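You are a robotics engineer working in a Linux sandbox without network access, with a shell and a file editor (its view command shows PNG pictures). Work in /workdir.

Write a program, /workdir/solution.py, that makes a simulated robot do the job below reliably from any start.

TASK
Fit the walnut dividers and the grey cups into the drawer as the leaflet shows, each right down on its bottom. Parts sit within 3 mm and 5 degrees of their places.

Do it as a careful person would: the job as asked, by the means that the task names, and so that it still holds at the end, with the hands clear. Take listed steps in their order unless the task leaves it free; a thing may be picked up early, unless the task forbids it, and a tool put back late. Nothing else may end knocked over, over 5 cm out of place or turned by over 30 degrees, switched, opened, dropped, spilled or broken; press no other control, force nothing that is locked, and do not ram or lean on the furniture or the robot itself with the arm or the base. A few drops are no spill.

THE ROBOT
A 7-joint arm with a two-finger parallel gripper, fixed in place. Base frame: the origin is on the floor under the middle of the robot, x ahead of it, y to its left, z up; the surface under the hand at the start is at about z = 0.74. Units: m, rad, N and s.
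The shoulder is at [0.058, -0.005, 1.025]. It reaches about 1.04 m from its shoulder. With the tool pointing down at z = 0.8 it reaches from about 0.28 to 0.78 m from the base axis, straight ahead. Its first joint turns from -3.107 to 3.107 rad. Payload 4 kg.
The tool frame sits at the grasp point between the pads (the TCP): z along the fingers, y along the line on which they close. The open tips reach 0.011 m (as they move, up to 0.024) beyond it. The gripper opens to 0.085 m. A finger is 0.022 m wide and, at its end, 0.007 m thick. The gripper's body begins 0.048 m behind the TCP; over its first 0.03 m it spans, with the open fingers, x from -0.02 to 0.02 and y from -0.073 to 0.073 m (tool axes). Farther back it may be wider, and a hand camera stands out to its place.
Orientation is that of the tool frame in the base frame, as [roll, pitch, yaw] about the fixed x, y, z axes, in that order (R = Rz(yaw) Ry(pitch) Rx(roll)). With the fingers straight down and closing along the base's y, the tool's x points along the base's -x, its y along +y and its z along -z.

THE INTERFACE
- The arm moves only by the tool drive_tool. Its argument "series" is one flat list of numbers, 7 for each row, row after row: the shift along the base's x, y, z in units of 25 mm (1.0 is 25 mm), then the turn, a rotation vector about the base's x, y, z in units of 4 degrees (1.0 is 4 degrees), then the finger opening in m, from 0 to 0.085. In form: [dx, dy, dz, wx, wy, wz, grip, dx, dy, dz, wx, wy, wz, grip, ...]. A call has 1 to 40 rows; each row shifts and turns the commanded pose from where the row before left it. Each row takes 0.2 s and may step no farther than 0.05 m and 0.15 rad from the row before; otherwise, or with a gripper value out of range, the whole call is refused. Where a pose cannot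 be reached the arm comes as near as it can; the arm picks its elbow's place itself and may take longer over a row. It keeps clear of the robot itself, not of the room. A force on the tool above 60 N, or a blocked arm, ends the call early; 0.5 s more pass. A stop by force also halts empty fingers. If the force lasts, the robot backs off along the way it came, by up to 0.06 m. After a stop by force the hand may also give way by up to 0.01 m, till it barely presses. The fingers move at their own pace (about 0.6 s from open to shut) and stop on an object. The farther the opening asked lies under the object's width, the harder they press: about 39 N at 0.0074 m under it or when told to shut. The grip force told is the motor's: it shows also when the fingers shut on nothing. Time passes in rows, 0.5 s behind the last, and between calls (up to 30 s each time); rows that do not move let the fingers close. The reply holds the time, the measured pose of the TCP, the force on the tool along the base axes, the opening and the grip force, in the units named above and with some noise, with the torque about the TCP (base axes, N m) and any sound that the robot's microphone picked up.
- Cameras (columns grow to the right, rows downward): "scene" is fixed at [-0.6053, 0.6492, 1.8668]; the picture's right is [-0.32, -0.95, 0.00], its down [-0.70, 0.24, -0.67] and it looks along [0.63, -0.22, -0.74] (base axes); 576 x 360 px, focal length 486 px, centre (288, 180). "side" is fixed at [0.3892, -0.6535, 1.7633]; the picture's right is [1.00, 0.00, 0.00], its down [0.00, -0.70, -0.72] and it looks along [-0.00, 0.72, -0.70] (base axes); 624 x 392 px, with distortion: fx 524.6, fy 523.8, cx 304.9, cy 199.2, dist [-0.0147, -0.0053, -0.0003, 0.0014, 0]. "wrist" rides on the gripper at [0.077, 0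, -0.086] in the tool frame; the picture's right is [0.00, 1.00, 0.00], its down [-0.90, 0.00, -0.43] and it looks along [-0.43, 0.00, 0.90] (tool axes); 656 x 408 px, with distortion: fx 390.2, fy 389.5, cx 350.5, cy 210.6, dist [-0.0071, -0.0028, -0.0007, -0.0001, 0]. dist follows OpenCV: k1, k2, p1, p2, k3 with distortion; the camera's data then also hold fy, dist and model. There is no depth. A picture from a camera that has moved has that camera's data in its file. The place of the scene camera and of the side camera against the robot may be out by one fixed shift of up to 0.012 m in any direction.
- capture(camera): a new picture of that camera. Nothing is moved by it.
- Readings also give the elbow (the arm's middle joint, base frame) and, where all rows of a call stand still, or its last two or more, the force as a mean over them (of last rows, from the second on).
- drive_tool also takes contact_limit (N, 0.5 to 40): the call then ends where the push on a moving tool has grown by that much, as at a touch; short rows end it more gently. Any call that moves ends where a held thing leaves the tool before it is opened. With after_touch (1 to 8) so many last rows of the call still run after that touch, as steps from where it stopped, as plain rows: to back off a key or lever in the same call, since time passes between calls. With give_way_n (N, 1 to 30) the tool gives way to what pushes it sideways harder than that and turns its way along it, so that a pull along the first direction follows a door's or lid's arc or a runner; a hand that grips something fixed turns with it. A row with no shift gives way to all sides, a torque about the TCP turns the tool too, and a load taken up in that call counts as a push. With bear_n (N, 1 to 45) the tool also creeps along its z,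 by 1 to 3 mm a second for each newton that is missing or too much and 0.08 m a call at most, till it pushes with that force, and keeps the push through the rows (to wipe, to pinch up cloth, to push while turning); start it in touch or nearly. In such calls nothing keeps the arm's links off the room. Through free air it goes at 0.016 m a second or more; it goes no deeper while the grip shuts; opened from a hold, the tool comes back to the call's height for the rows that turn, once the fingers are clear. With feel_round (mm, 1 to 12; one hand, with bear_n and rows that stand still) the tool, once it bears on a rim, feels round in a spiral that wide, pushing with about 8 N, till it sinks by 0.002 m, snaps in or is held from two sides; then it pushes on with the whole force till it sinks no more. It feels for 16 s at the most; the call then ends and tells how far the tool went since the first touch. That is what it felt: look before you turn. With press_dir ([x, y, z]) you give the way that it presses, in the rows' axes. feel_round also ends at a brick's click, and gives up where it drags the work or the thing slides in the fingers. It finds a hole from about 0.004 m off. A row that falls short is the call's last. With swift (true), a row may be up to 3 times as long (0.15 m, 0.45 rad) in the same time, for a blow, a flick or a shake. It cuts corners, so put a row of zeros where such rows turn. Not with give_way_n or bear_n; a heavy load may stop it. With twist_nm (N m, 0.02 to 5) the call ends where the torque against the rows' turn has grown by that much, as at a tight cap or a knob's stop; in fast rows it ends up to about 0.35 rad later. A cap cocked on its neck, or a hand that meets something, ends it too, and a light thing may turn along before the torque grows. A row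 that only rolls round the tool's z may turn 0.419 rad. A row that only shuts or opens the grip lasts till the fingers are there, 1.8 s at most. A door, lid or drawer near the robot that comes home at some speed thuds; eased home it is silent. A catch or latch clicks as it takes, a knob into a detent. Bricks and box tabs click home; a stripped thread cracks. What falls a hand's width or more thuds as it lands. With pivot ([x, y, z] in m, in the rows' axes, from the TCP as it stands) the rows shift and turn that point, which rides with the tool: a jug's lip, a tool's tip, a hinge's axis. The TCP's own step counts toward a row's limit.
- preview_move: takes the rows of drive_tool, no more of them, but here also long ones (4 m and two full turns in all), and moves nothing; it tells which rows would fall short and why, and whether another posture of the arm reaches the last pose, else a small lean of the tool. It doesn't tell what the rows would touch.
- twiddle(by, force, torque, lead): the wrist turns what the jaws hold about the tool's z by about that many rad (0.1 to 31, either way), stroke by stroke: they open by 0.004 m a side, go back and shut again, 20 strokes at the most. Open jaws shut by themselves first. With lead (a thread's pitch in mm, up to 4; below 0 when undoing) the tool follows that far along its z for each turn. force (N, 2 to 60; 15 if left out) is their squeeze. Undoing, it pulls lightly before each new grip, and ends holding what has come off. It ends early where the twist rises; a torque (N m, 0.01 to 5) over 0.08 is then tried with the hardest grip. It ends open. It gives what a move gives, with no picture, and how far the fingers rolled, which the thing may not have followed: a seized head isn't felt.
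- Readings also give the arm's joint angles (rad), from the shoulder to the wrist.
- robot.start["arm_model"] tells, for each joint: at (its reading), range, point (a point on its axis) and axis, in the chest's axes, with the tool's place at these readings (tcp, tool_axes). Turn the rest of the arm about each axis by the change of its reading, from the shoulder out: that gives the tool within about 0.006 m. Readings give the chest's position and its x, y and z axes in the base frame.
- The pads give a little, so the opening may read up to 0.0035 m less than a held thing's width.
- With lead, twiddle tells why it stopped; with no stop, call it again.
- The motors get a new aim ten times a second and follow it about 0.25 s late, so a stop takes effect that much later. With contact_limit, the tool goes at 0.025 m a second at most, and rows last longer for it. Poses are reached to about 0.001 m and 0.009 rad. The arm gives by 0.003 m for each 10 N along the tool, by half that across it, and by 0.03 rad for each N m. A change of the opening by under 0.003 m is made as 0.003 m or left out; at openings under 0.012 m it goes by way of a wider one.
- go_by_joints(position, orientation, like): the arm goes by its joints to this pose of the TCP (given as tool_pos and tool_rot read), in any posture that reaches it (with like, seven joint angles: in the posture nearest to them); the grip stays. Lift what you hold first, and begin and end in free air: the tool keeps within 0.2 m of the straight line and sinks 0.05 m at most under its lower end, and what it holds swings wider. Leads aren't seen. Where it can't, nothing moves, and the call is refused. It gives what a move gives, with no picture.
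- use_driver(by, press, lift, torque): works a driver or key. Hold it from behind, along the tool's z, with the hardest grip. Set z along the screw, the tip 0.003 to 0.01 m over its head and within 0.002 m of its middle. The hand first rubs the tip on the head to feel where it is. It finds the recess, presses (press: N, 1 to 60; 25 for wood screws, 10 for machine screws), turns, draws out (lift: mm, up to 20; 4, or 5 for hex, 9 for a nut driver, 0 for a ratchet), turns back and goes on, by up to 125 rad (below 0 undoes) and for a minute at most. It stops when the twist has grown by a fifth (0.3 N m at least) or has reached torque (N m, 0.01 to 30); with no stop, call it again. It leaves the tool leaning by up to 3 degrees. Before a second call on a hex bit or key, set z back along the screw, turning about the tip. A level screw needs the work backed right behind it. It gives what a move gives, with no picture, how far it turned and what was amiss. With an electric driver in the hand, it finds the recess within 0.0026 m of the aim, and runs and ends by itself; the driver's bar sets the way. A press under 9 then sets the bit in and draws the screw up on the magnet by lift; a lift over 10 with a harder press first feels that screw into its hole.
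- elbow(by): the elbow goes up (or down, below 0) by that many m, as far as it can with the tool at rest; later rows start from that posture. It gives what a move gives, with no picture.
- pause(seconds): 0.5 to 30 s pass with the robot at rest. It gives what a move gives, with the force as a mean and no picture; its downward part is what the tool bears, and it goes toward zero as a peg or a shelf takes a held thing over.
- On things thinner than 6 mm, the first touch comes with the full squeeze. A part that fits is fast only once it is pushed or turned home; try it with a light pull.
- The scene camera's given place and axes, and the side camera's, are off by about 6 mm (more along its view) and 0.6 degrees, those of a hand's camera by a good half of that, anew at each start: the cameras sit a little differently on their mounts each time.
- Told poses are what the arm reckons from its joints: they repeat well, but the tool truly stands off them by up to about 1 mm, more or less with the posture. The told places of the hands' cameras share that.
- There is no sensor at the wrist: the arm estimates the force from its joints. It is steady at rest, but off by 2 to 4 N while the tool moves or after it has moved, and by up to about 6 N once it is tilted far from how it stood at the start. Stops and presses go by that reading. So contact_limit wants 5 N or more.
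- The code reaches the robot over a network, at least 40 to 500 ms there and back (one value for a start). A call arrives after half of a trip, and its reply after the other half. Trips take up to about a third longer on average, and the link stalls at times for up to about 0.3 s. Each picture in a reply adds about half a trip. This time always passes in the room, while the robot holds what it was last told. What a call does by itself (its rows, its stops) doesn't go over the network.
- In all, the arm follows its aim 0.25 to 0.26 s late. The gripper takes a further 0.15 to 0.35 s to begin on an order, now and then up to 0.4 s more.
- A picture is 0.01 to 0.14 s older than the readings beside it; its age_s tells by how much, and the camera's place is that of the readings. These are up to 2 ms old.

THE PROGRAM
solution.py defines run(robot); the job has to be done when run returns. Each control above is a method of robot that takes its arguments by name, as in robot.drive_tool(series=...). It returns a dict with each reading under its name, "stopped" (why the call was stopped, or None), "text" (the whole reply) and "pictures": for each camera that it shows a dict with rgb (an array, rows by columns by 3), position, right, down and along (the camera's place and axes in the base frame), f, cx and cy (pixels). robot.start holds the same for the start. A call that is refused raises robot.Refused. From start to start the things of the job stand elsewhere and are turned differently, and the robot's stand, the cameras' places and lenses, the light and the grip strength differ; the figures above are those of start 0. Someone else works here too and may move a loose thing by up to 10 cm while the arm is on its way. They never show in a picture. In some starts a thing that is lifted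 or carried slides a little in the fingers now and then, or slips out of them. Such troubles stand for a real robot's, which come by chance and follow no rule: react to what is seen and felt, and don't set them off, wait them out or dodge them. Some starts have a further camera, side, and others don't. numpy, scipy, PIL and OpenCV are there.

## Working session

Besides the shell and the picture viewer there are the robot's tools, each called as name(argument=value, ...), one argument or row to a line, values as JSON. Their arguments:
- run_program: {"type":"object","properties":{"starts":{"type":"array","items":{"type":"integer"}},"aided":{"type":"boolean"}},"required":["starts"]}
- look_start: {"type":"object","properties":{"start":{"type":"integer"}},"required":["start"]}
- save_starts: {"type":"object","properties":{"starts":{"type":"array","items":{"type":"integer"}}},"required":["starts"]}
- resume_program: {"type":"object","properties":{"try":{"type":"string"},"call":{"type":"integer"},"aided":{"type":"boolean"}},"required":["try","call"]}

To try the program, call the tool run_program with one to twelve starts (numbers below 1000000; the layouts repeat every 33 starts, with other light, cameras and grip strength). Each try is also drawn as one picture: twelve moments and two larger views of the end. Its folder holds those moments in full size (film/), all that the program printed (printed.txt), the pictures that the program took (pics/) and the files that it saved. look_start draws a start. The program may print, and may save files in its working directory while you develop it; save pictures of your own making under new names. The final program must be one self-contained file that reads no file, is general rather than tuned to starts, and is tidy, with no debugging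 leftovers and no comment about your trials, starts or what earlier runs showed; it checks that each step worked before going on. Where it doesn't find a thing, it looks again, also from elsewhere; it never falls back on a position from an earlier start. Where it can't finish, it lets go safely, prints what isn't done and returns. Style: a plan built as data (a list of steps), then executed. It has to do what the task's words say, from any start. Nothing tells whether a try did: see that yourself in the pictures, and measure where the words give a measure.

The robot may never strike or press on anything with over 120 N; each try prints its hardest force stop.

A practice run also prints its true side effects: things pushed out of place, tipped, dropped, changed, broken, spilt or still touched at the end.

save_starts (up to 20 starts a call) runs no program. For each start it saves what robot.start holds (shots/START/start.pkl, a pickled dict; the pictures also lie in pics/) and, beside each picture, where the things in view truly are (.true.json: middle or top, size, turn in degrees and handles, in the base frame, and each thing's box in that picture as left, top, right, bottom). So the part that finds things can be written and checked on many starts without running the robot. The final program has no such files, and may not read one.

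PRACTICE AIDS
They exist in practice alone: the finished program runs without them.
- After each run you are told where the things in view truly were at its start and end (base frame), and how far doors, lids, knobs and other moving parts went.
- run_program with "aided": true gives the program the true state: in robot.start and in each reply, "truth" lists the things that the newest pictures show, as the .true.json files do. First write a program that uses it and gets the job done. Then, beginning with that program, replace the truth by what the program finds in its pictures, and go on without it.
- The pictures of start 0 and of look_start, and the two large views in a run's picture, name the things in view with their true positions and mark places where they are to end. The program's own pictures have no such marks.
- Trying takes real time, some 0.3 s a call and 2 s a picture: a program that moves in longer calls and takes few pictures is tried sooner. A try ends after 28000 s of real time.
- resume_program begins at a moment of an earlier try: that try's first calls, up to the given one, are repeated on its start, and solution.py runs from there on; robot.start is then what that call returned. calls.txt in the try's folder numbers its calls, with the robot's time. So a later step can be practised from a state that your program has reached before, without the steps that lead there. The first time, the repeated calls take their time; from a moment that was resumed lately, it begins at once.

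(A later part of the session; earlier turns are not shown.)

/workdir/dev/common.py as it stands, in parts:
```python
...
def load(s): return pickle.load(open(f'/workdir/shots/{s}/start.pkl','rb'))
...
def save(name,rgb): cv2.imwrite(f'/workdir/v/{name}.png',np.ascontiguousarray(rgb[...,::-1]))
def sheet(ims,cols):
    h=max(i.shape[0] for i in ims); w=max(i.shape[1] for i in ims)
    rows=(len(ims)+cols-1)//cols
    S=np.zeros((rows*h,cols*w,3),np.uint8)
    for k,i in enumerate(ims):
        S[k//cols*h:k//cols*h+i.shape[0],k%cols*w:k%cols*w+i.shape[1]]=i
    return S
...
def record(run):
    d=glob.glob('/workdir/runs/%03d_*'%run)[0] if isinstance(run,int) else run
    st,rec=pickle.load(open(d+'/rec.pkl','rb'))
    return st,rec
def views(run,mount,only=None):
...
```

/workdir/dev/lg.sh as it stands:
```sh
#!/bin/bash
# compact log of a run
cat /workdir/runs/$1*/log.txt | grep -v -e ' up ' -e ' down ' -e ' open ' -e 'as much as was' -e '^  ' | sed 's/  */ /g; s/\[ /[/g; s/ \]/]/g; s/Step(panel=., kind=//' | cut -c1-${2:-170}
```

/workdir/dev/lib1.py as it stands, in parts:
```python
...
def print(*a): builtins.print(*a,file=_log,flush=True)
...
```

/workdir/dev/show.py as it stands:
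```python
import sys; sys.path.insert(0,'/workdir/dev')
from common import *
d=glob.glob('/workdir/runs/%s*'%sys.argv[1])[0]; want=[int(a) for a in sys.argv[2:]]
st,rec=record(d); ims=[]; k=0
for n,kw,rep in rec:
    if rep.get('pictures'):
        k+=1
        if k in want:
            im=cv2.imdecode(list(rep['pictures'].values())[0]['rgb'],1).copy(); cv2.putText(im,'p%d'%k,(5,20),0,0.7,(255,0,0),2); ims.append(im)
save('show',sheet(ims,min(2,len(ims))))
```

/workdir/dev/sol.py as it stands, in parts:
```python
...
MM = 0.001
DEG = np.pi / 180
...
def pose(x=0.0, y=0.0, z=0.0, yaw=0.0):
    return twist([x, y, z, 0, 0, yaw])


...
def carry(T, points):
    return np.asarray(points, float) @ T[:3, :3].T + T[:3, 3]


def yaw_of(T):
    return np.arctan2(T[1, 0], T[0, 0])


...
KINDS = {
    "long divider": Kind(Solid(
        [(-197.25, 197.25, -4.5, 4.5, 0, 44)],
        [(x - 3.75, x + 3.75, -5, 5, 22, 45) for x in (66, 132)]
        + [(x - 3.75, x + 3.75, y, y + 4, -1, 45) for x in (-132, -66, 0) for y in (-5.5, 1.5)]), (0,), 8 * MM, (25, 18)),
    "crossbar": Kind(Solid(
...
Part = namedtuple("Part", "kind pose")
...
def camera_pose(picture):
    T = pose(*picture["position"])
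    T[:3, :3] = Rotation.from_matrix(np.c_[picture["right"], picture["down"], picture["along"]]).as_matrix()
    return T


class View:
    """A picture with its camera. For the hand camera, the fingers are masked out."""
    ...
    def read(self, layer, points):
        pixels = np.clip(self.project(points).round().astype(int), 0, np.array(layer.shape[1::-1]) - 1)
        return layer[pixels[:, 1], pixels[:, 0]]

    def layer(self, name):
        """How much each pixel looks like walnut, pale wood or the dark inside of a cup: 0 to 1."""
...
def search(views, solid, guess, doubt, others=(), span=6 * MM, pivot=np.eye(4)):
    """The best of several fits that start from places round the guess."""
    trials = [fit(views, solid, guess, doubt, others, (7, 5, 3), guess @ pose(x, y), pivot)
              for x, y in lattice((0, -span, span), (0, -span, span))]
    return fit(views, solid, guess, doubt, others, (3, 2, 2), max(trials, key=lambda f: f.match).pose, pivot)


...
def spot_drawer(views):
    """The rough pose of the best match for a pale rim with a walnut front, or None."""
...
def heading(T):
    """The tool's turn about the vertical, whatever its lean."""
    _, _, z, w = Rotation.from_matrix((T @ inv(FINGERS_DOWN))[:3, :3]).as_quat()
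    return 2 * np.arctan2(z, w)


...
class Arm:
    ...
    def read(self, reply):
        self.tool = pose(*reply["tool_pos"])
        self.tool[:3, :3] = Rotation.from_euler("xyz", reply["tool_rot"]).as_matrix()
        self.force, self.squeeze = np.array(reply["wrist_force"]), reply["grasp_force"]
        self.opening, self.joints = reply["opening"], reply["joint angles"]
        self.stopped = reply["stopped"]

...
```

View /workdir/v/show.png

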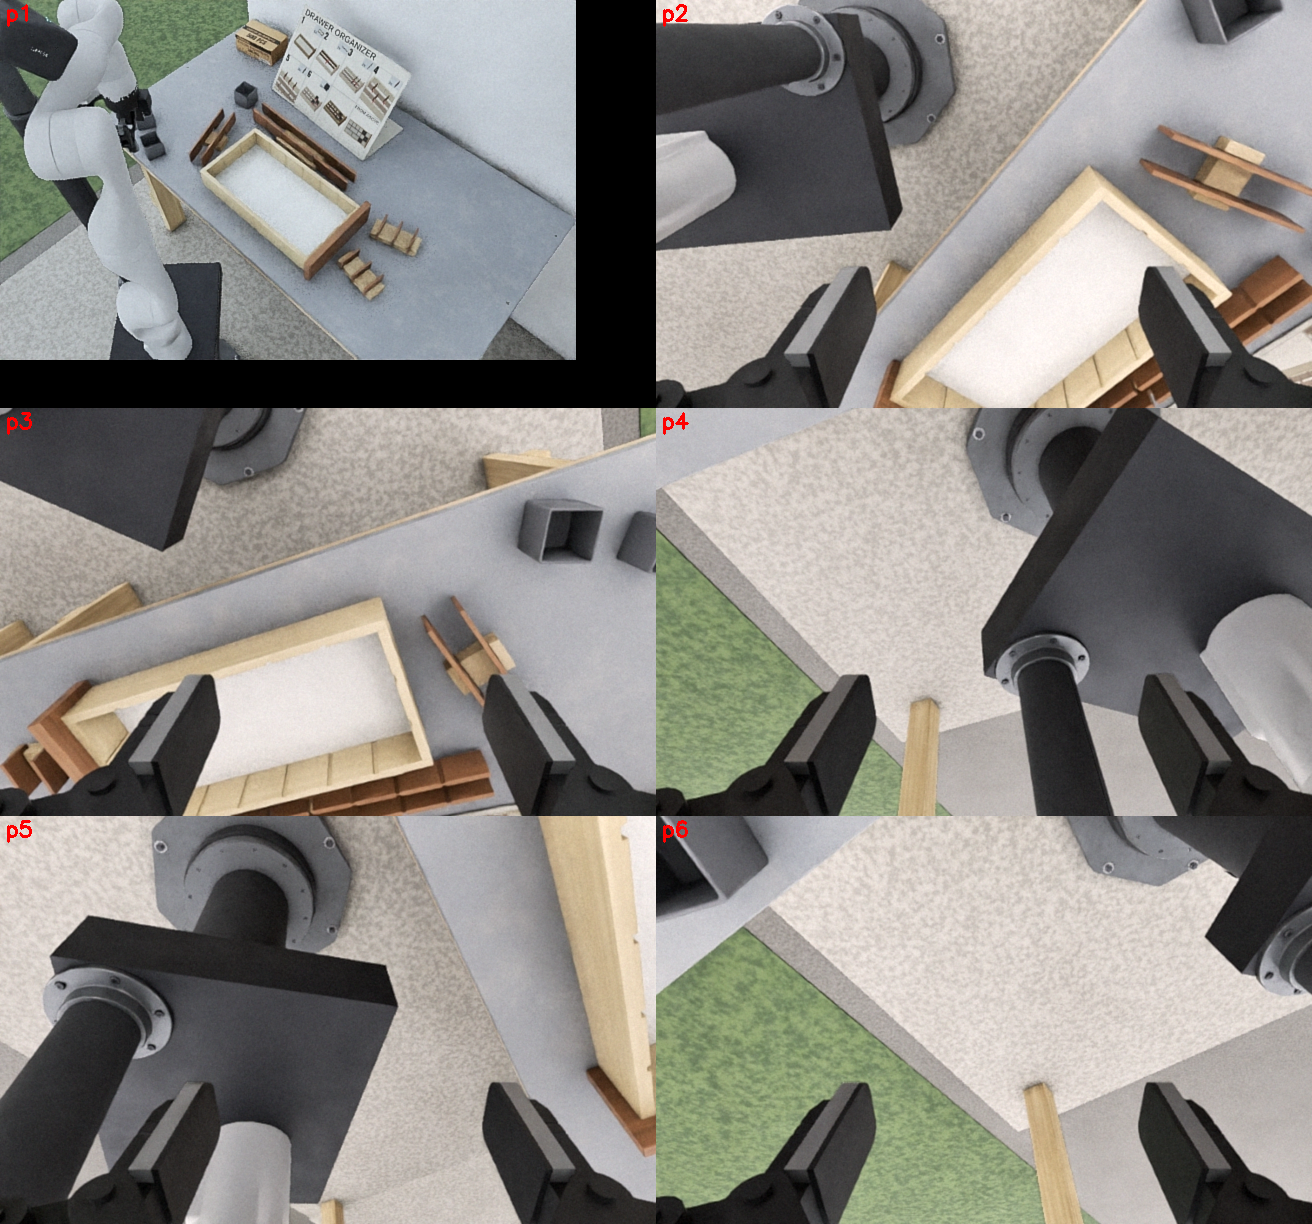

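```bash
cd /workdir/dev; ./lg.sh 026_start1/.. >/dev/null 2>&1; grep -v -e settle -e '!!' ../runs/026_start1/log.txt | sed 's/  */ /g; s/\[ /[/g; s/ \]/]/g' | awk '/MARK 2/{f=1} f' | head -34 | cut -c1-170; ./lg.sh 026_start10 200 | grep -A8 'MARK 3'; grep survey ../runs/026_start10/log.txt | cut -c1-330| sed 's/[(), ]\+/ /g'; python3 show.py 026_start10 22 23 24 25 26 27
```

```text
#76 p21 MARK 2 call 76 t 139.6
#78 p22 PICK crossbar tilt 0.12 roll -26.88 seen 0.74 139 [-6.45 0.55 -0.03 0.1 0. 0.14] TRUE notch d=[7.2 -0.2 0.3] tilt 0 z [8. 52.]
#81 p22 shut 6.0 [-0.49 -0.48 0.04 -0.13 -0.21 -0.06] [1.1 1. 0.7] 25.4
#84 p23 hand 0.98 [0. -0.13 -1.13 0.02 0.03 0.03]
#84 p23 drawer 0.88 [-0.31 -0.34 -0.64 -0.03 -0.04 -0.05] ends [99.36 99.31] TRUE notch d=[7.1 0. 0.4] tilt 0 z [100. 145.]
#87 p23 push 68.0 [0. 0.] True [0.58 -0.05 51.79 0.18 -0.29 -0.07] [1.1 -0.1 2.6]
#88 p24 follow 0.98 -4.68 0.98 5.14
#88 p24 drawer 0.88 [-0.12 0.12 0.14 0.03 -0.02 -0.] ends [51.66 69.2] TRUE notch d=[6.8 0.3 0.5] tilt 4 z [54. 112.]
#88 p24 FAILED 68.0 swivel 4.68 held up 1.0
#92 p24 push 68.0 [-0.7 0.] True [-0.26 0.21 51.61 0.16 -0.36 0.04] [0.7 0. 1.3]
#93 p25 follow 0.96 -4.71 0.98 5.51
#93 p25 drawer 0.88 [-0.02 0.25 0.06 0.08 -0.02 -0.03] ends [51.3 69.2] TRUE notch d=[6.4 -0.1 0.5] tilt 4 z [54. 112.]
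#93 p25 FAILED 68.0 swivel 4.71 held up 1.0
#97 p25 push 68.0 [-0.3 0.8] True [0.31 1.17 51.33 0.03 -0.18 0.3] [0.7 0.4 1.9]
#98 p26 follow 1.0 -4.5 1.0 5.82
#98 p26 drawer 0.84 [-0.14 0.01 -0.27 -0.02 0.04 0.07] ends [51.69 68.23] TRUE notch d=[6.6 -0.6 1.8] tilt 4 z [55. 112.]
#98 p26 FAILED 68.0 swivel 4.5 held up 1.0
#102 p26 push 68.0 [-0.3 -0.8] True [0.63 -0.31 51.59 -0.01 -0.37 0.12] [0.8 0.5 1.7]
#103 p27 follow 0.98 -4.58 0.96 6.48
#103 p27 drawer 0.84 [0.19 0.05 0.3 -0.01 -0.1 -0.07] ends [51.5 68.95] TRUE notch d=[6.5 -0.6 1.8] tilt 4 z [56. 112.]
#103 p27 FAILED 68.0 swivel 4.58 held up 1.0
#107 p27 push 68.0 [-1.5 0.] True [-1.66 0.22 51.19 0.11 -0.32 0.04] [-0.4 0.7 1.]
#108 p28 follow 0.96 -1.95 0.98 7.13
#108 p28 drawer 0.88 [-0.14 -0.02 0.1 0.01 -0.05 0.04] ends [55.73 63.73] TRUE notch d=[6.6 -0.4 2.2] tilt 3 z [56. 112.]
#108 p28 FAILED 68.0 swivel 1.95 held up 1.0
#112 p28 push 68.0 [-0.7 1.5] True [-0.43 2.24 52.1 0.31 -0.21 0.03] [-0.4 0.7 1.9]
#113 p29 follow 1.0 -3.21 0.99 5.26
#113 p29 drawer 0.87 [-0. 0.09 -0.07 0.01 0.09 0.05] ends [54.64 66.72] TRUE notch d=[6.2 -0.2 2.] tilt 3 z [59. 112.]
#113 p29 FAILED 68.0 swivel 3.21 held up 1.0
#117 p29 push 68.0 [-0.7 -1.5] True [0.05 -0.99 51.58 0.19 -0.18 0.24] [-1.1 2.5 3.5]
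#118 p30 follow 0.85 -2.43 0.9 5.09
#118 p30 drawer 0.87 [-0.16 -0.02 0.1 -0.01 0.01 0.02] ends [55.52 64.74] TRUE notch d=[7.1 0.1 2.7] tilt 3 z [58. 112.]
#118 p30 FAILED 68.0 swivel 2.43 held up 1.0
#119 p30 TROUBLE the crossbar does not go in
#115 p36 MARK 3 call 115 t 217.4
#115 p36 TROUBLE no crossbar is to be seen
#119 p37 drawer 0.93 [514.65 54.48 740.39 -2.42 0.84 -1571.31]
#137 p46 survey 9 [('cu', -424, -76), ('cu', -536, 9), ('cu', -516, 198), ('sh', 349, 87), ('sh', 303, 94), ('sh', 388, -42), ('sh', 394, 80), ('sh', 299, -24), ('sh', 344, -33)]
#137 p46 TROUBLE no crossbar is to be seen
#141 p47 drawer 0.91 [514.69 55.11 740.29 -2.9 0.76 -1570.15]
#159 p56 survey 10 [('cu', -423, -72), ('cu', -514, 200), ('cu', -536, 10), ('sh', 305, 94), ('sh', 349, 87), ('sh', 344, -34), ('sh', 394, 80), ('sh', 301, -25), ('sh', 389, -43), ('sh', -490, 356)]
#159 p56 TROUBLE no crossbar is to be seen
#163 p57 drawer 0.48 [515.07 170.45 740.71 -2.79 -0.99 -1570.23]
#30 p15 survey 13 [ 'cu' -425 -75 'cu' -537 10 'cu' -515 199 'lo' 78 230 'lo' 70 191 'cr' -324 114 'cr' -283 126 'sh' 348 87 'sh' 304 93 'sh' 393 80 'sh' 343 -34 'sh' 388 -43 'sh' 300 -24 ]
#95 p32 survey 10 [ 'cu' -424 -75 'cu' -515 198 'cu' -538 10 'sh' 348 87 'sh' 304 94 'sh' 394 80 'cr' -324 113 'sh' 300 -24 'sh' 387 -42 'sh' 343 -33 ]
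#137 p46 survey 9 [ 'cu' -424 -76 'cu' -536 9 'cu' -516 198 'sh' 349 87 'sh' 303 94 'sh' 388 -42 'sh' 394 80 'sh' 299 -24 'sh' 344 -33 ]
#159 p56 survey 10 [ 'cu' -423 -72 'cu' -514 200 'cu' -536 10 'sh' 305 94 'sh' 349 87 'sh' 344 -34 'sh' 394 80 'sh' 301 -25 'sh' 389 -43 'sh' -490 356 ]
#184 p67 survey 9 [ 'cu' 504 -10 'cu' 390 73 'cu' 483 -199 'sh' -333 24 'sh' -382 -87 'sh' -377 33 'sh' -338 -94 'sh' -427 -80 'sh' -421 43 ]
#206 p77 survey 7 [ 'cu' -424 -74 'cu' -515 199 'cu' -536 10 'sh' 304 94 'sh' 300 -24 'sh' 349 87 'sh' 393 80 ]
#229 p87 survey 9 [ 'cu' 424 75 'cu' 538 -10 'cu' 224 236 'sh' -303 -94 'sh' -299 24 'sh' -348 -87 'sh' -343 33 'sh' -392 -80 'sh' -387 42 ]
#251 p97 survey 4 [ 'cu' -424 -73 'cu' -516 199 'cu' -537 9 'sh' -28 339 ]
#274 p107 survey 6 [ 'cu' 426 73 'sh' -303 -93 'sh' -387 43 'sh' -348 -87 'sh' -298 24 'sh' -343 34 ]
```

View /workdir/v/show.png

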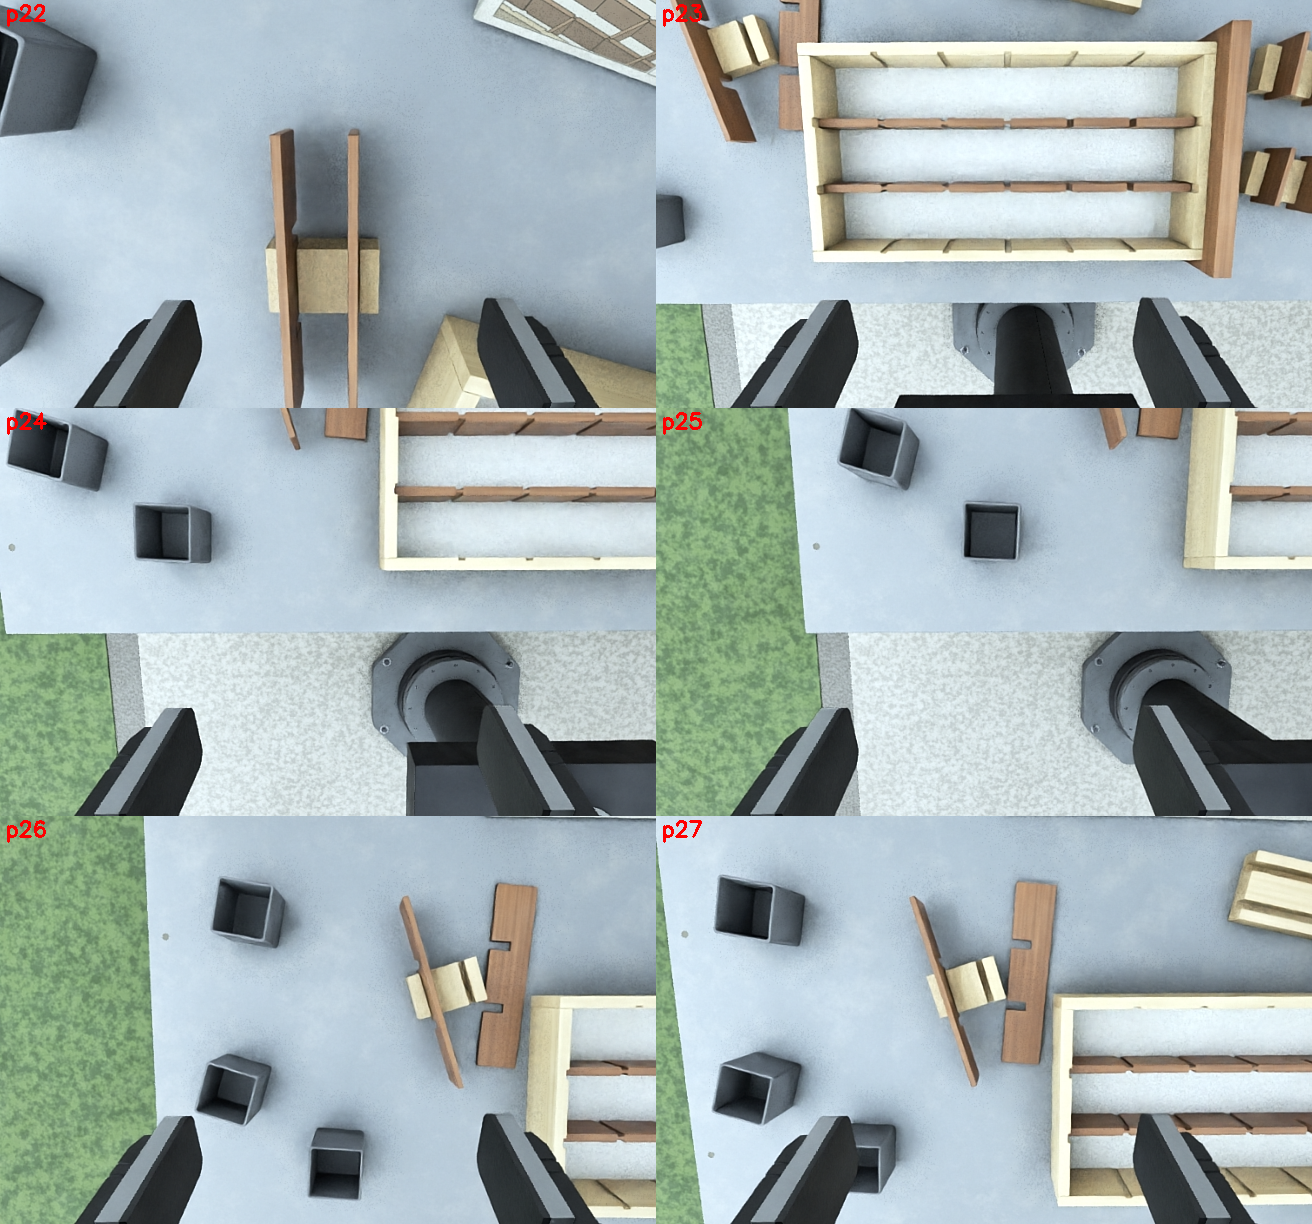

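```bash
cd /workdir/dev; cat > t20.py <<'E'
# pre-grasp pictures with truth -> /tmp/pre.pkl
import sys,re; sys.path.insert(0,'/workdir/dev')
from common import *
import sol
from sol import *
out=[]
for d in sorted(sum((glob.glob('/workdir/runs/%s*'%a) for a in sys.argv[1:]),[])):
    try: marks=pickle.load(open(d+'/marks.pkl','rb'))
    except FileNotFoundError: continue
    L=open(d+'/log.txt').read().split('\n'); idx=[]
    for l in L:
        if 'MARK' in l: k=int(l.split()[3]); m=[x for x in marks if x[0]==int(l.split()[5])][0]
        if 'PICK' in l:
            g=re.search(r'PICK (.*) tilt.*seen (\S+) .*d=\[([^\]]*)\]',l); idx.append((int(l.split()[1][1:]),g.group(1),k,m,float(g.group(2)),np.array(g.group(3).split(),float)))
    V=views(d,np.eye(4),only=[i[0] for i in idx])
    st,rec=record(d); pics=[list(r[2]['pictures'].values())[0] for r in rec if r[2].get('pictures')]
    for p,kind,k,m,match,err in idx:
        v=V[p-1]; out.append(dict(name=d[-7:],p=p,kind=kind,k=k,pic=pics[p-1],tool=v.tool,mount=m[2]['mount'],opening=v.opening,drawer=m[1]['drawer'],parts=m[1]['parts'],truth=v.truth,match=match,err=err))
pickle.dump(out,open('/tmp/pre.pkl','wb'))
for kind in KINDS:
    E=np.array([[*o['err'][:2],o['match']] for o in out if o['kind']==kind]); print(kind,len(E),np.median(E,0),E.std(0),E.min(0),E.max(0))
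    print('  ',[(o['name'],o['p'],o['err'][0].item(),o['match']) for o in out if o['kind']==kind and abs(o['err'][0])>1.5])
E
python3 t20.py 026; python3 - <<'E'
import sys; sys.path.insert(0,'/workdir/dev')
from common import *
from sol import *
O=pickle.load(open('/tmp/pre.pkl','rb')); ims=[]
for o in [o for o in O if o['kind']=='crossbar' and o['name']=='_start1'][:2]+[o for o in O if o['kind']=='crossbar' and o['name']!='_start1'][::5][:3]:
    rgb=cv2.imdecode(o['pic']['rgb'],1); ims.append(cv2.resize(rgb[90:408,270:390],None,fx=2.2,fy=2.2,interpolation=cv2.INTER_CUBIC))
save('show',sheet(ims,5))
E
```

```text
long divider 22 [ 0.15 -0.1   0.91] [0.45 0.67 0.04] [-0.8  -1.4   0.83] [1.   1.6  0.99]
   []
crossbar 26 [ 0.35 -0.35  0.9 ] [8.6  0.54 0.11] [-1.1  -1.2   0.64] [28.9  1.   1. ]
   [('_start1', 22, 7.2, 0.74), ('_start1', 32, 7.3, 0.82), ('_start1', 42, 7.2, 0.81), ('_start1', 59, 6.6, 0.83), ('_start1', 69, 13.8, 0.74), ('_start1', 80, 22.6, 0.74), ('_start1', 90, 27.2, 0.64), ('_start1', 106, 28.9, 0.69)]
short divider 49 [-0.2  0.2  0.9] [0.46 0.47 0.05] [-1.1  -0.8   0.75] [0.7  1.6  0.98]
   []
cup 24 [-0.2   0.    0.66] [0.57 1.22 0.06] [-1.6  -3.2   0.55] [0.6  2.8  0.78]
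   [('start22', 60, -1.6, 0.59)]
```

View /workdir/v/show.png

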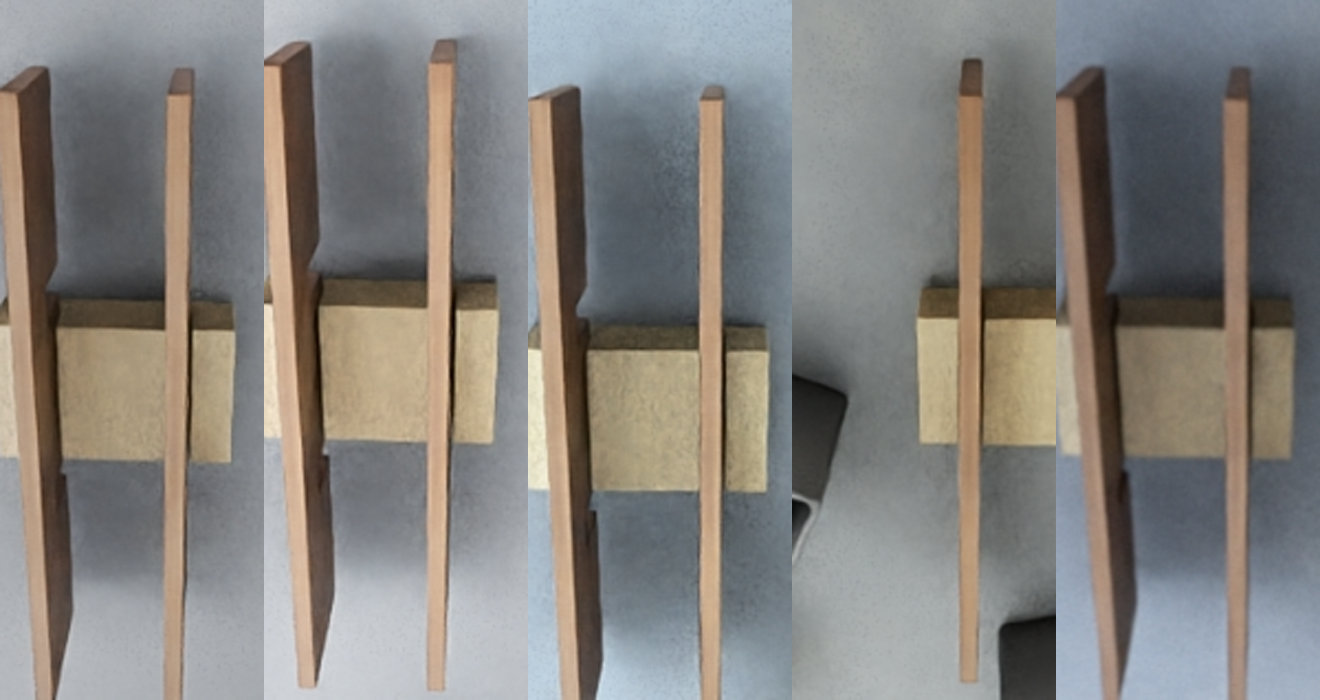

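```bash
cd /workdir/dev; cat > t21.py <<'E'
import sys; sys.path.insert(0,'/workdir/dev')
from common import *
from sol import *
O=pickle.load(open('/tmp/pre.pkl','rb')); R={}; rng=np.random.default_rng(0)
NAME={'long divider':'long divider','notched crossbar':'crossbar','short divider':'short divider','square cup':'cup'}
for o in O:
    if o['kind']=='cup' or (o['name']=='_start1' and o['p']>60): continue
    v=View({**o['pic'],'rgb':cv2.imdecode(o['pic']['rgb'],1)},o['tool'],o['mount'],o['opening'])
    parts=[Part(*p) for p in o['parts']]
    for p in parts:
        if p.kind!=o['kind']: continue
        c=carry(inv(p.pose),v.camera[:3,3])
        if abs(c[1])>.06 or abs(c[0])>.3 or abs(c[0])>KINDS[p.kind].solid.bounds[0,1]+.1: continue
        t=min(o['truth'],key=lambda t:norm(np.array(t['centre'])-p.pose[:3,3])+('block' in t['name']))
        others=[(KINDS[q.kind].solid,q.pose) for q in parts if q is not p]
        for dx in (-3,0,3):
            f=search([v],KINDS[p.kind].solid,p.pose@pose(dx*MM),(5,5,.3,.1,.1,4),others,4*MM)
            R.setdefault((p.kind,abs(c[1])>.02),[]).append([*carry(inv(f.pose),t['centre'])[:2]/MM,f.match])
for k,E in sorted(R.items()):
    E=np.array(E); print(k,len(E),'std',E.std(0),'bad',(abs(E[:,0])>1.6).sum(),'match',np.percentile(E[:,2],[0,10,50]))
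E
python3 t21.py; python3 - <<'E'
import sys; sys.path.insert(0,'/workdir/dev')
from common import *
from sol import *
V=views('/workdir/runs/026_start23',inv(np.eye(4)),only=[1,2,3]); ims=[]
for v in V[:3]:
    ims+= [np.dstack([v.layer('walnut'),v.layer('pale'),v.layer('pale')*0]).__mul__(255).astype(np.uint8)]
W=views('/workdir/runs/026_start10',np.eye(4),only=[23])[22]; ims.append(np.dstack([W.layer('walnut'),W.layer('pale'),W.layer('pale')*0]).__mul__(255).astype(np.uint8))
save('show',sheet(ims,2))
E
```

```text
('crossbar', np.False_) 66 std [2.19 0.59 0.09] bad 8 match [0.69 0.74 0.91]
('crossbar', np.True_) 42 std [ 1.62 10.66  0.14] bad 1 match [0.32 0.87 0.9 ]
('long divider', np.False_) 24 std [0.33 0.42 0.05] bad 0 match [0.82 0.83 0.9 ]
('long divider', np.True_) 60 std [0.57 0.61 0.03] bad 0 match [0.87 0.88 0.92]
('short divider', np.False_) 168 std [1.34 0.71 0.27] bad 13 match [0.   0.62 0.89]
('short divider', np.True_) 147 std [1.27 6.54 0.31] bad 18 match [0.   0.   0.82]
```

View /workdir/v/show.png

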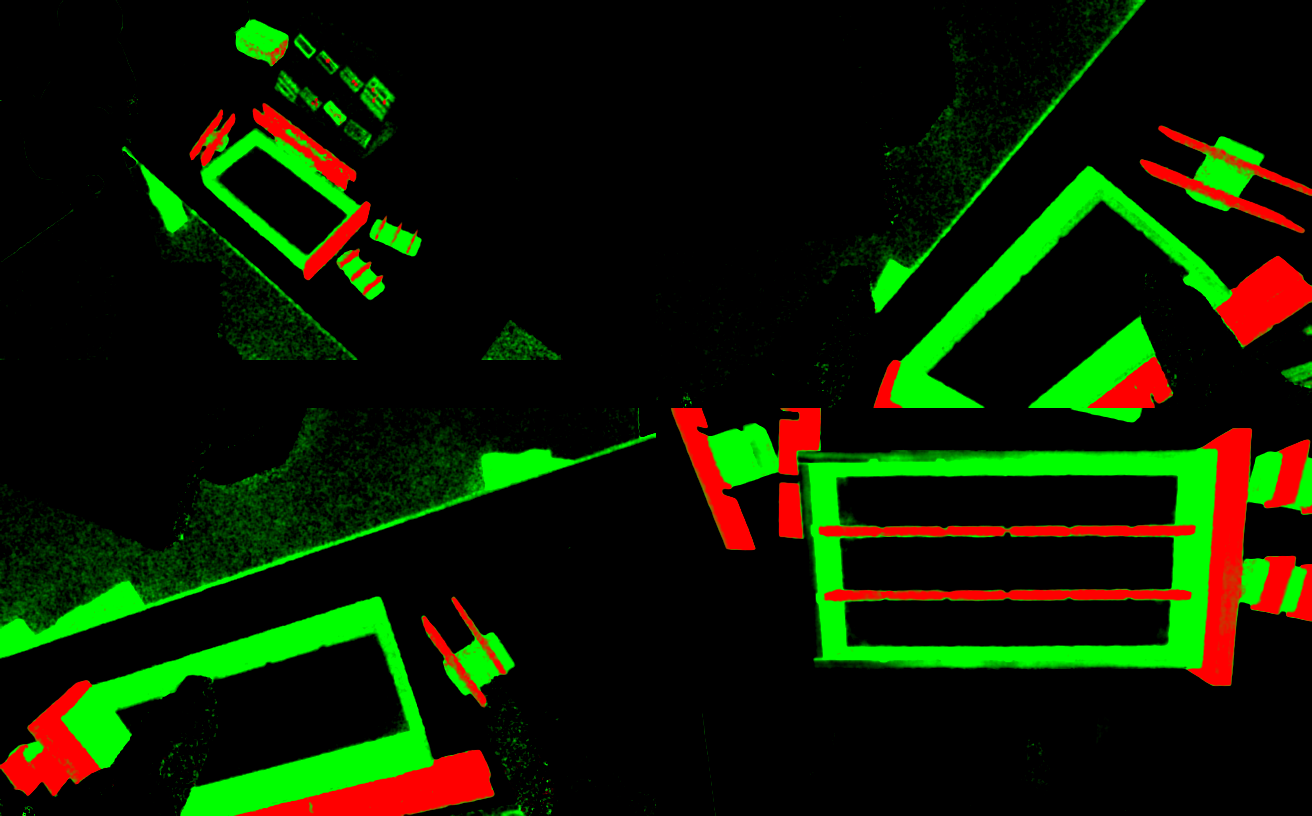

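```bash
cd /workdir/dev; python3 - <<'E'
import sys; sys.path.insert(0,'/workdir/dev')
from common import *
from sol import *
st,rec=record('/workdir/runs/026_start23')
T=pose(*st['tool_pos']); T[:3,:3]=Rotation.from_euler('xyz',st['tool_rot']).as_matrix(); mount=inv(T)@camera_pose(st['pictures']['wrist'])
V=views('/workdir/runs/026_start23',mount)
print(spot_drawer([View(st['pictures']['scene'])]))
for v in V[:8]:
    r=spot_drawer([v]); print(None if r is None else (r[:2,3],yaw_of(r)/DEG), None if v.tool is None else (v.tool[:3,3],heading(v.tool)/DEG))
for n,k,r in rec[:8]: print(n,len(k.get('series',[]))//7,r.get('stopped'),r['text'][:400].replace('\n',' | ') if n!='capture' else '')
E
```

```text
[[ 0.71  0.71  0.    0.33]
 [-0.71  0.71  0.    0.37]
 [ 0.    0.    1.    0.74]
 [ 0.    0.    0.    1.  ]]
(array([0.33, 0.37]), np.float64(-45.00000000000002)) None
(array([0.3 , 0.39]), np.float64(135.0)) (array([0.02, 0.38, 1.1 ]), np.float64(174.40808117962396))
(array([0.31, 0.39]), np.float64(-45.00000000000002)) (array([0.02, 0.39, 1.1 ]), np.float64(206.27473916095593))
None (array([0.08, 0.3 , 0.92]), np.float64(26.469074039325424))
None (array([0.08, 0.3 , 0.92]), np.float64(103.25351626705597))
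None (array([-0.06,  0.44,  0.93]), np.float64(12.93373458456331))
None (array([-0.07,  0.44,  0.92]), np.float64(-72.21437545170032))
None (array([-0.02,  0.34,  1.1 ]), np.float64(18.10819370005403))
capture 0 None 
drive_tool 20 None t: 2.5 | tool_pos: [0.0179, 0.3795, 1.0972] | tool_rot: [3.141, -0.016, 3.044] | wrist_force: [-2.1, -0.2, 1.2] | torque: [0.07, -0.33, -0.08] | opening: 0.0853 | grasp_force: 0.1 | joint angles: [1.733, 0.161, 0.082, 1.517, -0.028, 1.461, 1.395] | elbow: [0.0539, 0.068, 1.4401] | out of reach, approached as far as the arm can: row 2 (row 2: the arm would meet the robot's body; short by 0.005 m and 0.035 rad) | joint
capture 0 None 
drive_tool 26 None t: 5.9 | tool_pos: [0.0245, 0.3934, 1.0974] | tool_rot: [3.14, -0.015, -2.683] | wrist_force: [-2.6, -2.4, 0.2] | torque: [0.29, -0.34, -0.11] | opening: 0.0853 | grasp_force: 0.0 | joint angles: [1.885, 0.197, 0.304, 1.477, -0.073, 1.48, 2.019] | elbow: [0.039, 0.0819, 1.4371] | out of reach, approached as far as the arm can: row 6 (row 6: the arm would meet the robot's body; short by 0.004 m and 0.122 rad) | joints
capture 0 None 
drive_tool 26 None t: 13.3 | tool_pos: [0.0797, 0.2978, 0.9247] | tool_rot: [3.049, 0.257, 0.45] | wrist_force: [-1.4, -0.1, 1.4] | torque: [0.03, -0.22, 0.01] | opening: 0.0853 | grasp_force: 0.0 | joint angles: [1.651, 0.311, 0.377, 1.979, -0.262, 1.133, -0.67] | elbow: [0.055, 0.1309, 1.4251] | joints allow a turn about the tool's z of: [0.0, 0.0] | chest position: [-0.0, 0.0001, 1.0249] | chest axes: [[1.0, 0.0, 0.0], [0.0, 1.0, 0.0]
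capture 0 None 
drive_tool 15 None t: 16.6 | tool_pos: [0.0842, 0.2994, 0.9243] | tool_rot: [3.049, 0.26, 1.79] | wrist_force: [0.1, 0.3, 0.4] | torque: [-0.05, 0.01, -0.07] | opening: 0.0853 | grasp_force: 0.1 | joint angles: [1.658, 0.314, 0.044, 1.957, 0.136, 1.114, 0.113] | elbow: [0.054, 0.1308, 1.425] | out of reach, approached as far as the arm can: row 12 (row 12: the arm would meet the robot's body; short by 0.0 m and 0.105 rad) | joints allo
```

```bash
cd /workdir/dev; python3 - <<'E'
import sys,re; sys.path.insert(0,'/workdir/dev')
from common import *
from collections import Counter
st,rec=record('/workdir/runs/026_start23'); print(st['tool_pos'],st['tool_rot'],st['joint angles']); print(rec[1][2]['text']); print(list(rec[1][2].keys()))
C=Counter(); S=Counter()
for d in sorted(glob.glob('/workdir/runs/02[146]*')):
    st,rec=record(d); last=0
    for i,(n,k,r) in enumerate(rec):
        if r.get('stopped'): S[re.sub(r'[\d.]+','N',r['stopped'])[:230]]+=1
        for l in r['text'].split('\n'):
            if ':' in l and l.split(':')[0] in ('t','tool_pos','tool_rot','wrist_force','torque','opening','grasp_force','joint angles','elbow','chest position','chest axes'): continue
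            C[re.sub(r'-?[\d.]+','N',l)[:150]]+=1
            if 'out of reach' in l and 'start23' not in d: print(d[-11:],i+1,len(k.get('series',[]))//7,l[46:200])
for k,v in C.most_common(30): print(v,k)
print(); 
for k,v in S.most_common(): print(v,k)
E
```

```text
[0.0063, 0.3765, 1.0969] [3.141, -0.002, -3.142] [1.696, 0.162, -0.014, 1.517, 0.0, 1.463, 1.433]
t: 2.5
tool_pos: [0.0179, 0.3795, 1.0972]
tool_rot: [3.141, -0.016, 3.044]
wrist_force: [-2.1, -0.2, 1.2]
torque: [0.07, -0.33, -0.08]
opening: 0.0853
grasp_force: 0.1
joint angles: [1.733, 0.161, 0.082, 1.517, -0.028, 1.461, 1.395]
elbow: [0.0539, 0.068, 1.4401]
out of reach, approached as far as the arm can: row 2 (row 2: the arm would meet the robot's body; short by 0.005 m and 0.035 rad)
joints allow a turn about the tool's z of: [2.793, 0.0]
chest position: [-0.0, 0.0001, 1.0249]
chest axes: [[1.0, 0.0, 0.0], [0.0, 1.0, 0.0], [0.0, 0.0, 1.0]]
['stopped', 'text', 't', 'tool_pos', 'tool_rot', 'wrist_force', 'torque', 'opening', 'grasp_force', 'joint angles', 'elbow', 'out of reach, approached as far as the arm can', "joints allow a turn about the tool's z of", 'chest position', 'chest axes', 'truth', 'pictures']
/021_start0 5 0 : row 1
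/021_start0 8 0 : row 1
021_start19 7 0 : row 1
021_start19 12 0 : row 1
/021_start2 7 0 : row 1
/021_start5 7 0 : row 1
/021_start5 12 0 : row 1
/024_start1 5 0 : row 1
/024_start1 12 0 : row 1
024_start10 7 0 : row 1
024_start11 5 0 : row 1
024_start11 8 0 : row 1
024_start11 13 0 : row 1
024_start12 7 0 : row 1
024_start13 7 0 : row 1
024_start14 11 0 : row 1
/024_start2 7 0 : row 1
/024_start3 11 0 : row 1
/024_start6 5 0 : row 1
/024_start6 12 0 : row 1
/024_start7 5 0 : row 1
/024_start7 8 0 : row 1
/024_start8 7 0 : row 1
/024_start9 5 0 : row 1
/024_start9 12 0 : row 1
/026_start1 6 0 : row 1
/026_start1 13 0 : row 1
026_start10 8 0 : row 1
026_start10 154 9 : row 3 (row 3: joint 1 at its end (1 is at the shoulder); short by 0.027 m and 0.0 rad)
026_start10 177 8 : row 6 (row 6: joint 3, 6 at its end (1 is at the shoulder); short by 0.004 m and 0.087 rad)
026_start10 179 8 : row 2 (row 2: joint 3, 6 at its end (1 is at the shoulder); short by 0.027 m and 0.0 rad)
026_start10 186 3 : row 1 (row 1: joint 6 at its end (1 is at the shoulder); short by 0.01 m and 0.0 rad)
026_start10 201 9 : row 3 (row 3: joint 1 at its end (1 is at the shoulder); short by 0.019 m and 0.0 rad)
026_start10 224 8 : row 2 (row 2: joint 3, 6 at its end (1 is at the shoulder); short by 0.016 m and 0.0 rad)
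026_start10 226 8 : row 7 (row 7: joint 3, 4 at its end (1 is at the shoulder); short by 0.012 m and 0.017 rad)
026_start10 231 3 : row 1 (row 1: joint 6 at its end (1 is at the shoulder); short by 0.016 m and 0.0 rad)
026_start10 246 9 : row 5 (row 5: joint 1 at its end (1 is at the shoulder); short by 0.036 m and 0.0 rad)
026_start10 269 9 : row 6 (row 6: joint 3, 6 at its end (1 is at the shoulder); short by 0.018 m and 0.0 rad)
026_start10 271 8 : row 3 (row 3: joint 3, 6 at its end (1 is at the shoulder); short by 0.013 m and 0.017 rad)
026_start11 6 0 : row 1
026_start11 9 0 : row 1
026_start13 8 0 : row 1
026_start17 8 0 : row 1
026_start18 12 0 : row 1
026_start19 8 0 : row 1
026_start19 13 0 : row 1
026_start21 6 0 : row 1
026_start21 9 0 : row 1
026_start21 143 12 : row 8 (row 8: the arm would meet the robot's body; short by 0.019 m and 0.0 rad)
026_start21 157 10 : row 5 (row 5: joint 1 at its end (1 is at the shoulder); short by 0.036 m and 0.0 rad)
026_start21 171 9 : row 4 (row 4: joint 4 at its end (1 is at the shoulder); short by 0.035 m and 0.017 rad)
026_start21 173 6 : row 3 (row 3: joint 4 at its end (1 is at the shoulder); short by 0.018 m and 0.035 rad)
026_start22 12 0 : row 1
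026_start30 8 0 : row 1
026_start32 8 0 : row 1
026_start32 13 0 : row 1
5456 joints allow a turn about the tool's z of: [N, N]
2150 taken
662 mean force: [N, N, N]
517 stopped in row N: the force on the tool changed by as much as was asked; the commanded pose now lies on the row's line, as far along as the tool got
41 out of reach, approached as far as the arm can: row N
8 out of reach, approached as far as the arm can: row N (row N: joint N at its end (N is at the shoulder); short by N m and N rad)
6 stopped in row N: the held thing left the tool; the commanded pose is now the measured one
6 out of reach, approached as far as the arm can: row N (row N: joint N, N at its end (N is at the shoulder); short by N m and N rad)
4 out of reach, approached as far as the arm can: row N (row N: the arm would meet the robot's body; short by N m and N rad)

517 stopped in row N: the force on the tool changed by as much as was asked; the commanded pose now lies on the row's line, as far along as the tool got
6 stopped in row N: the held thing left the tool; the commanded pose is now the measured one
```

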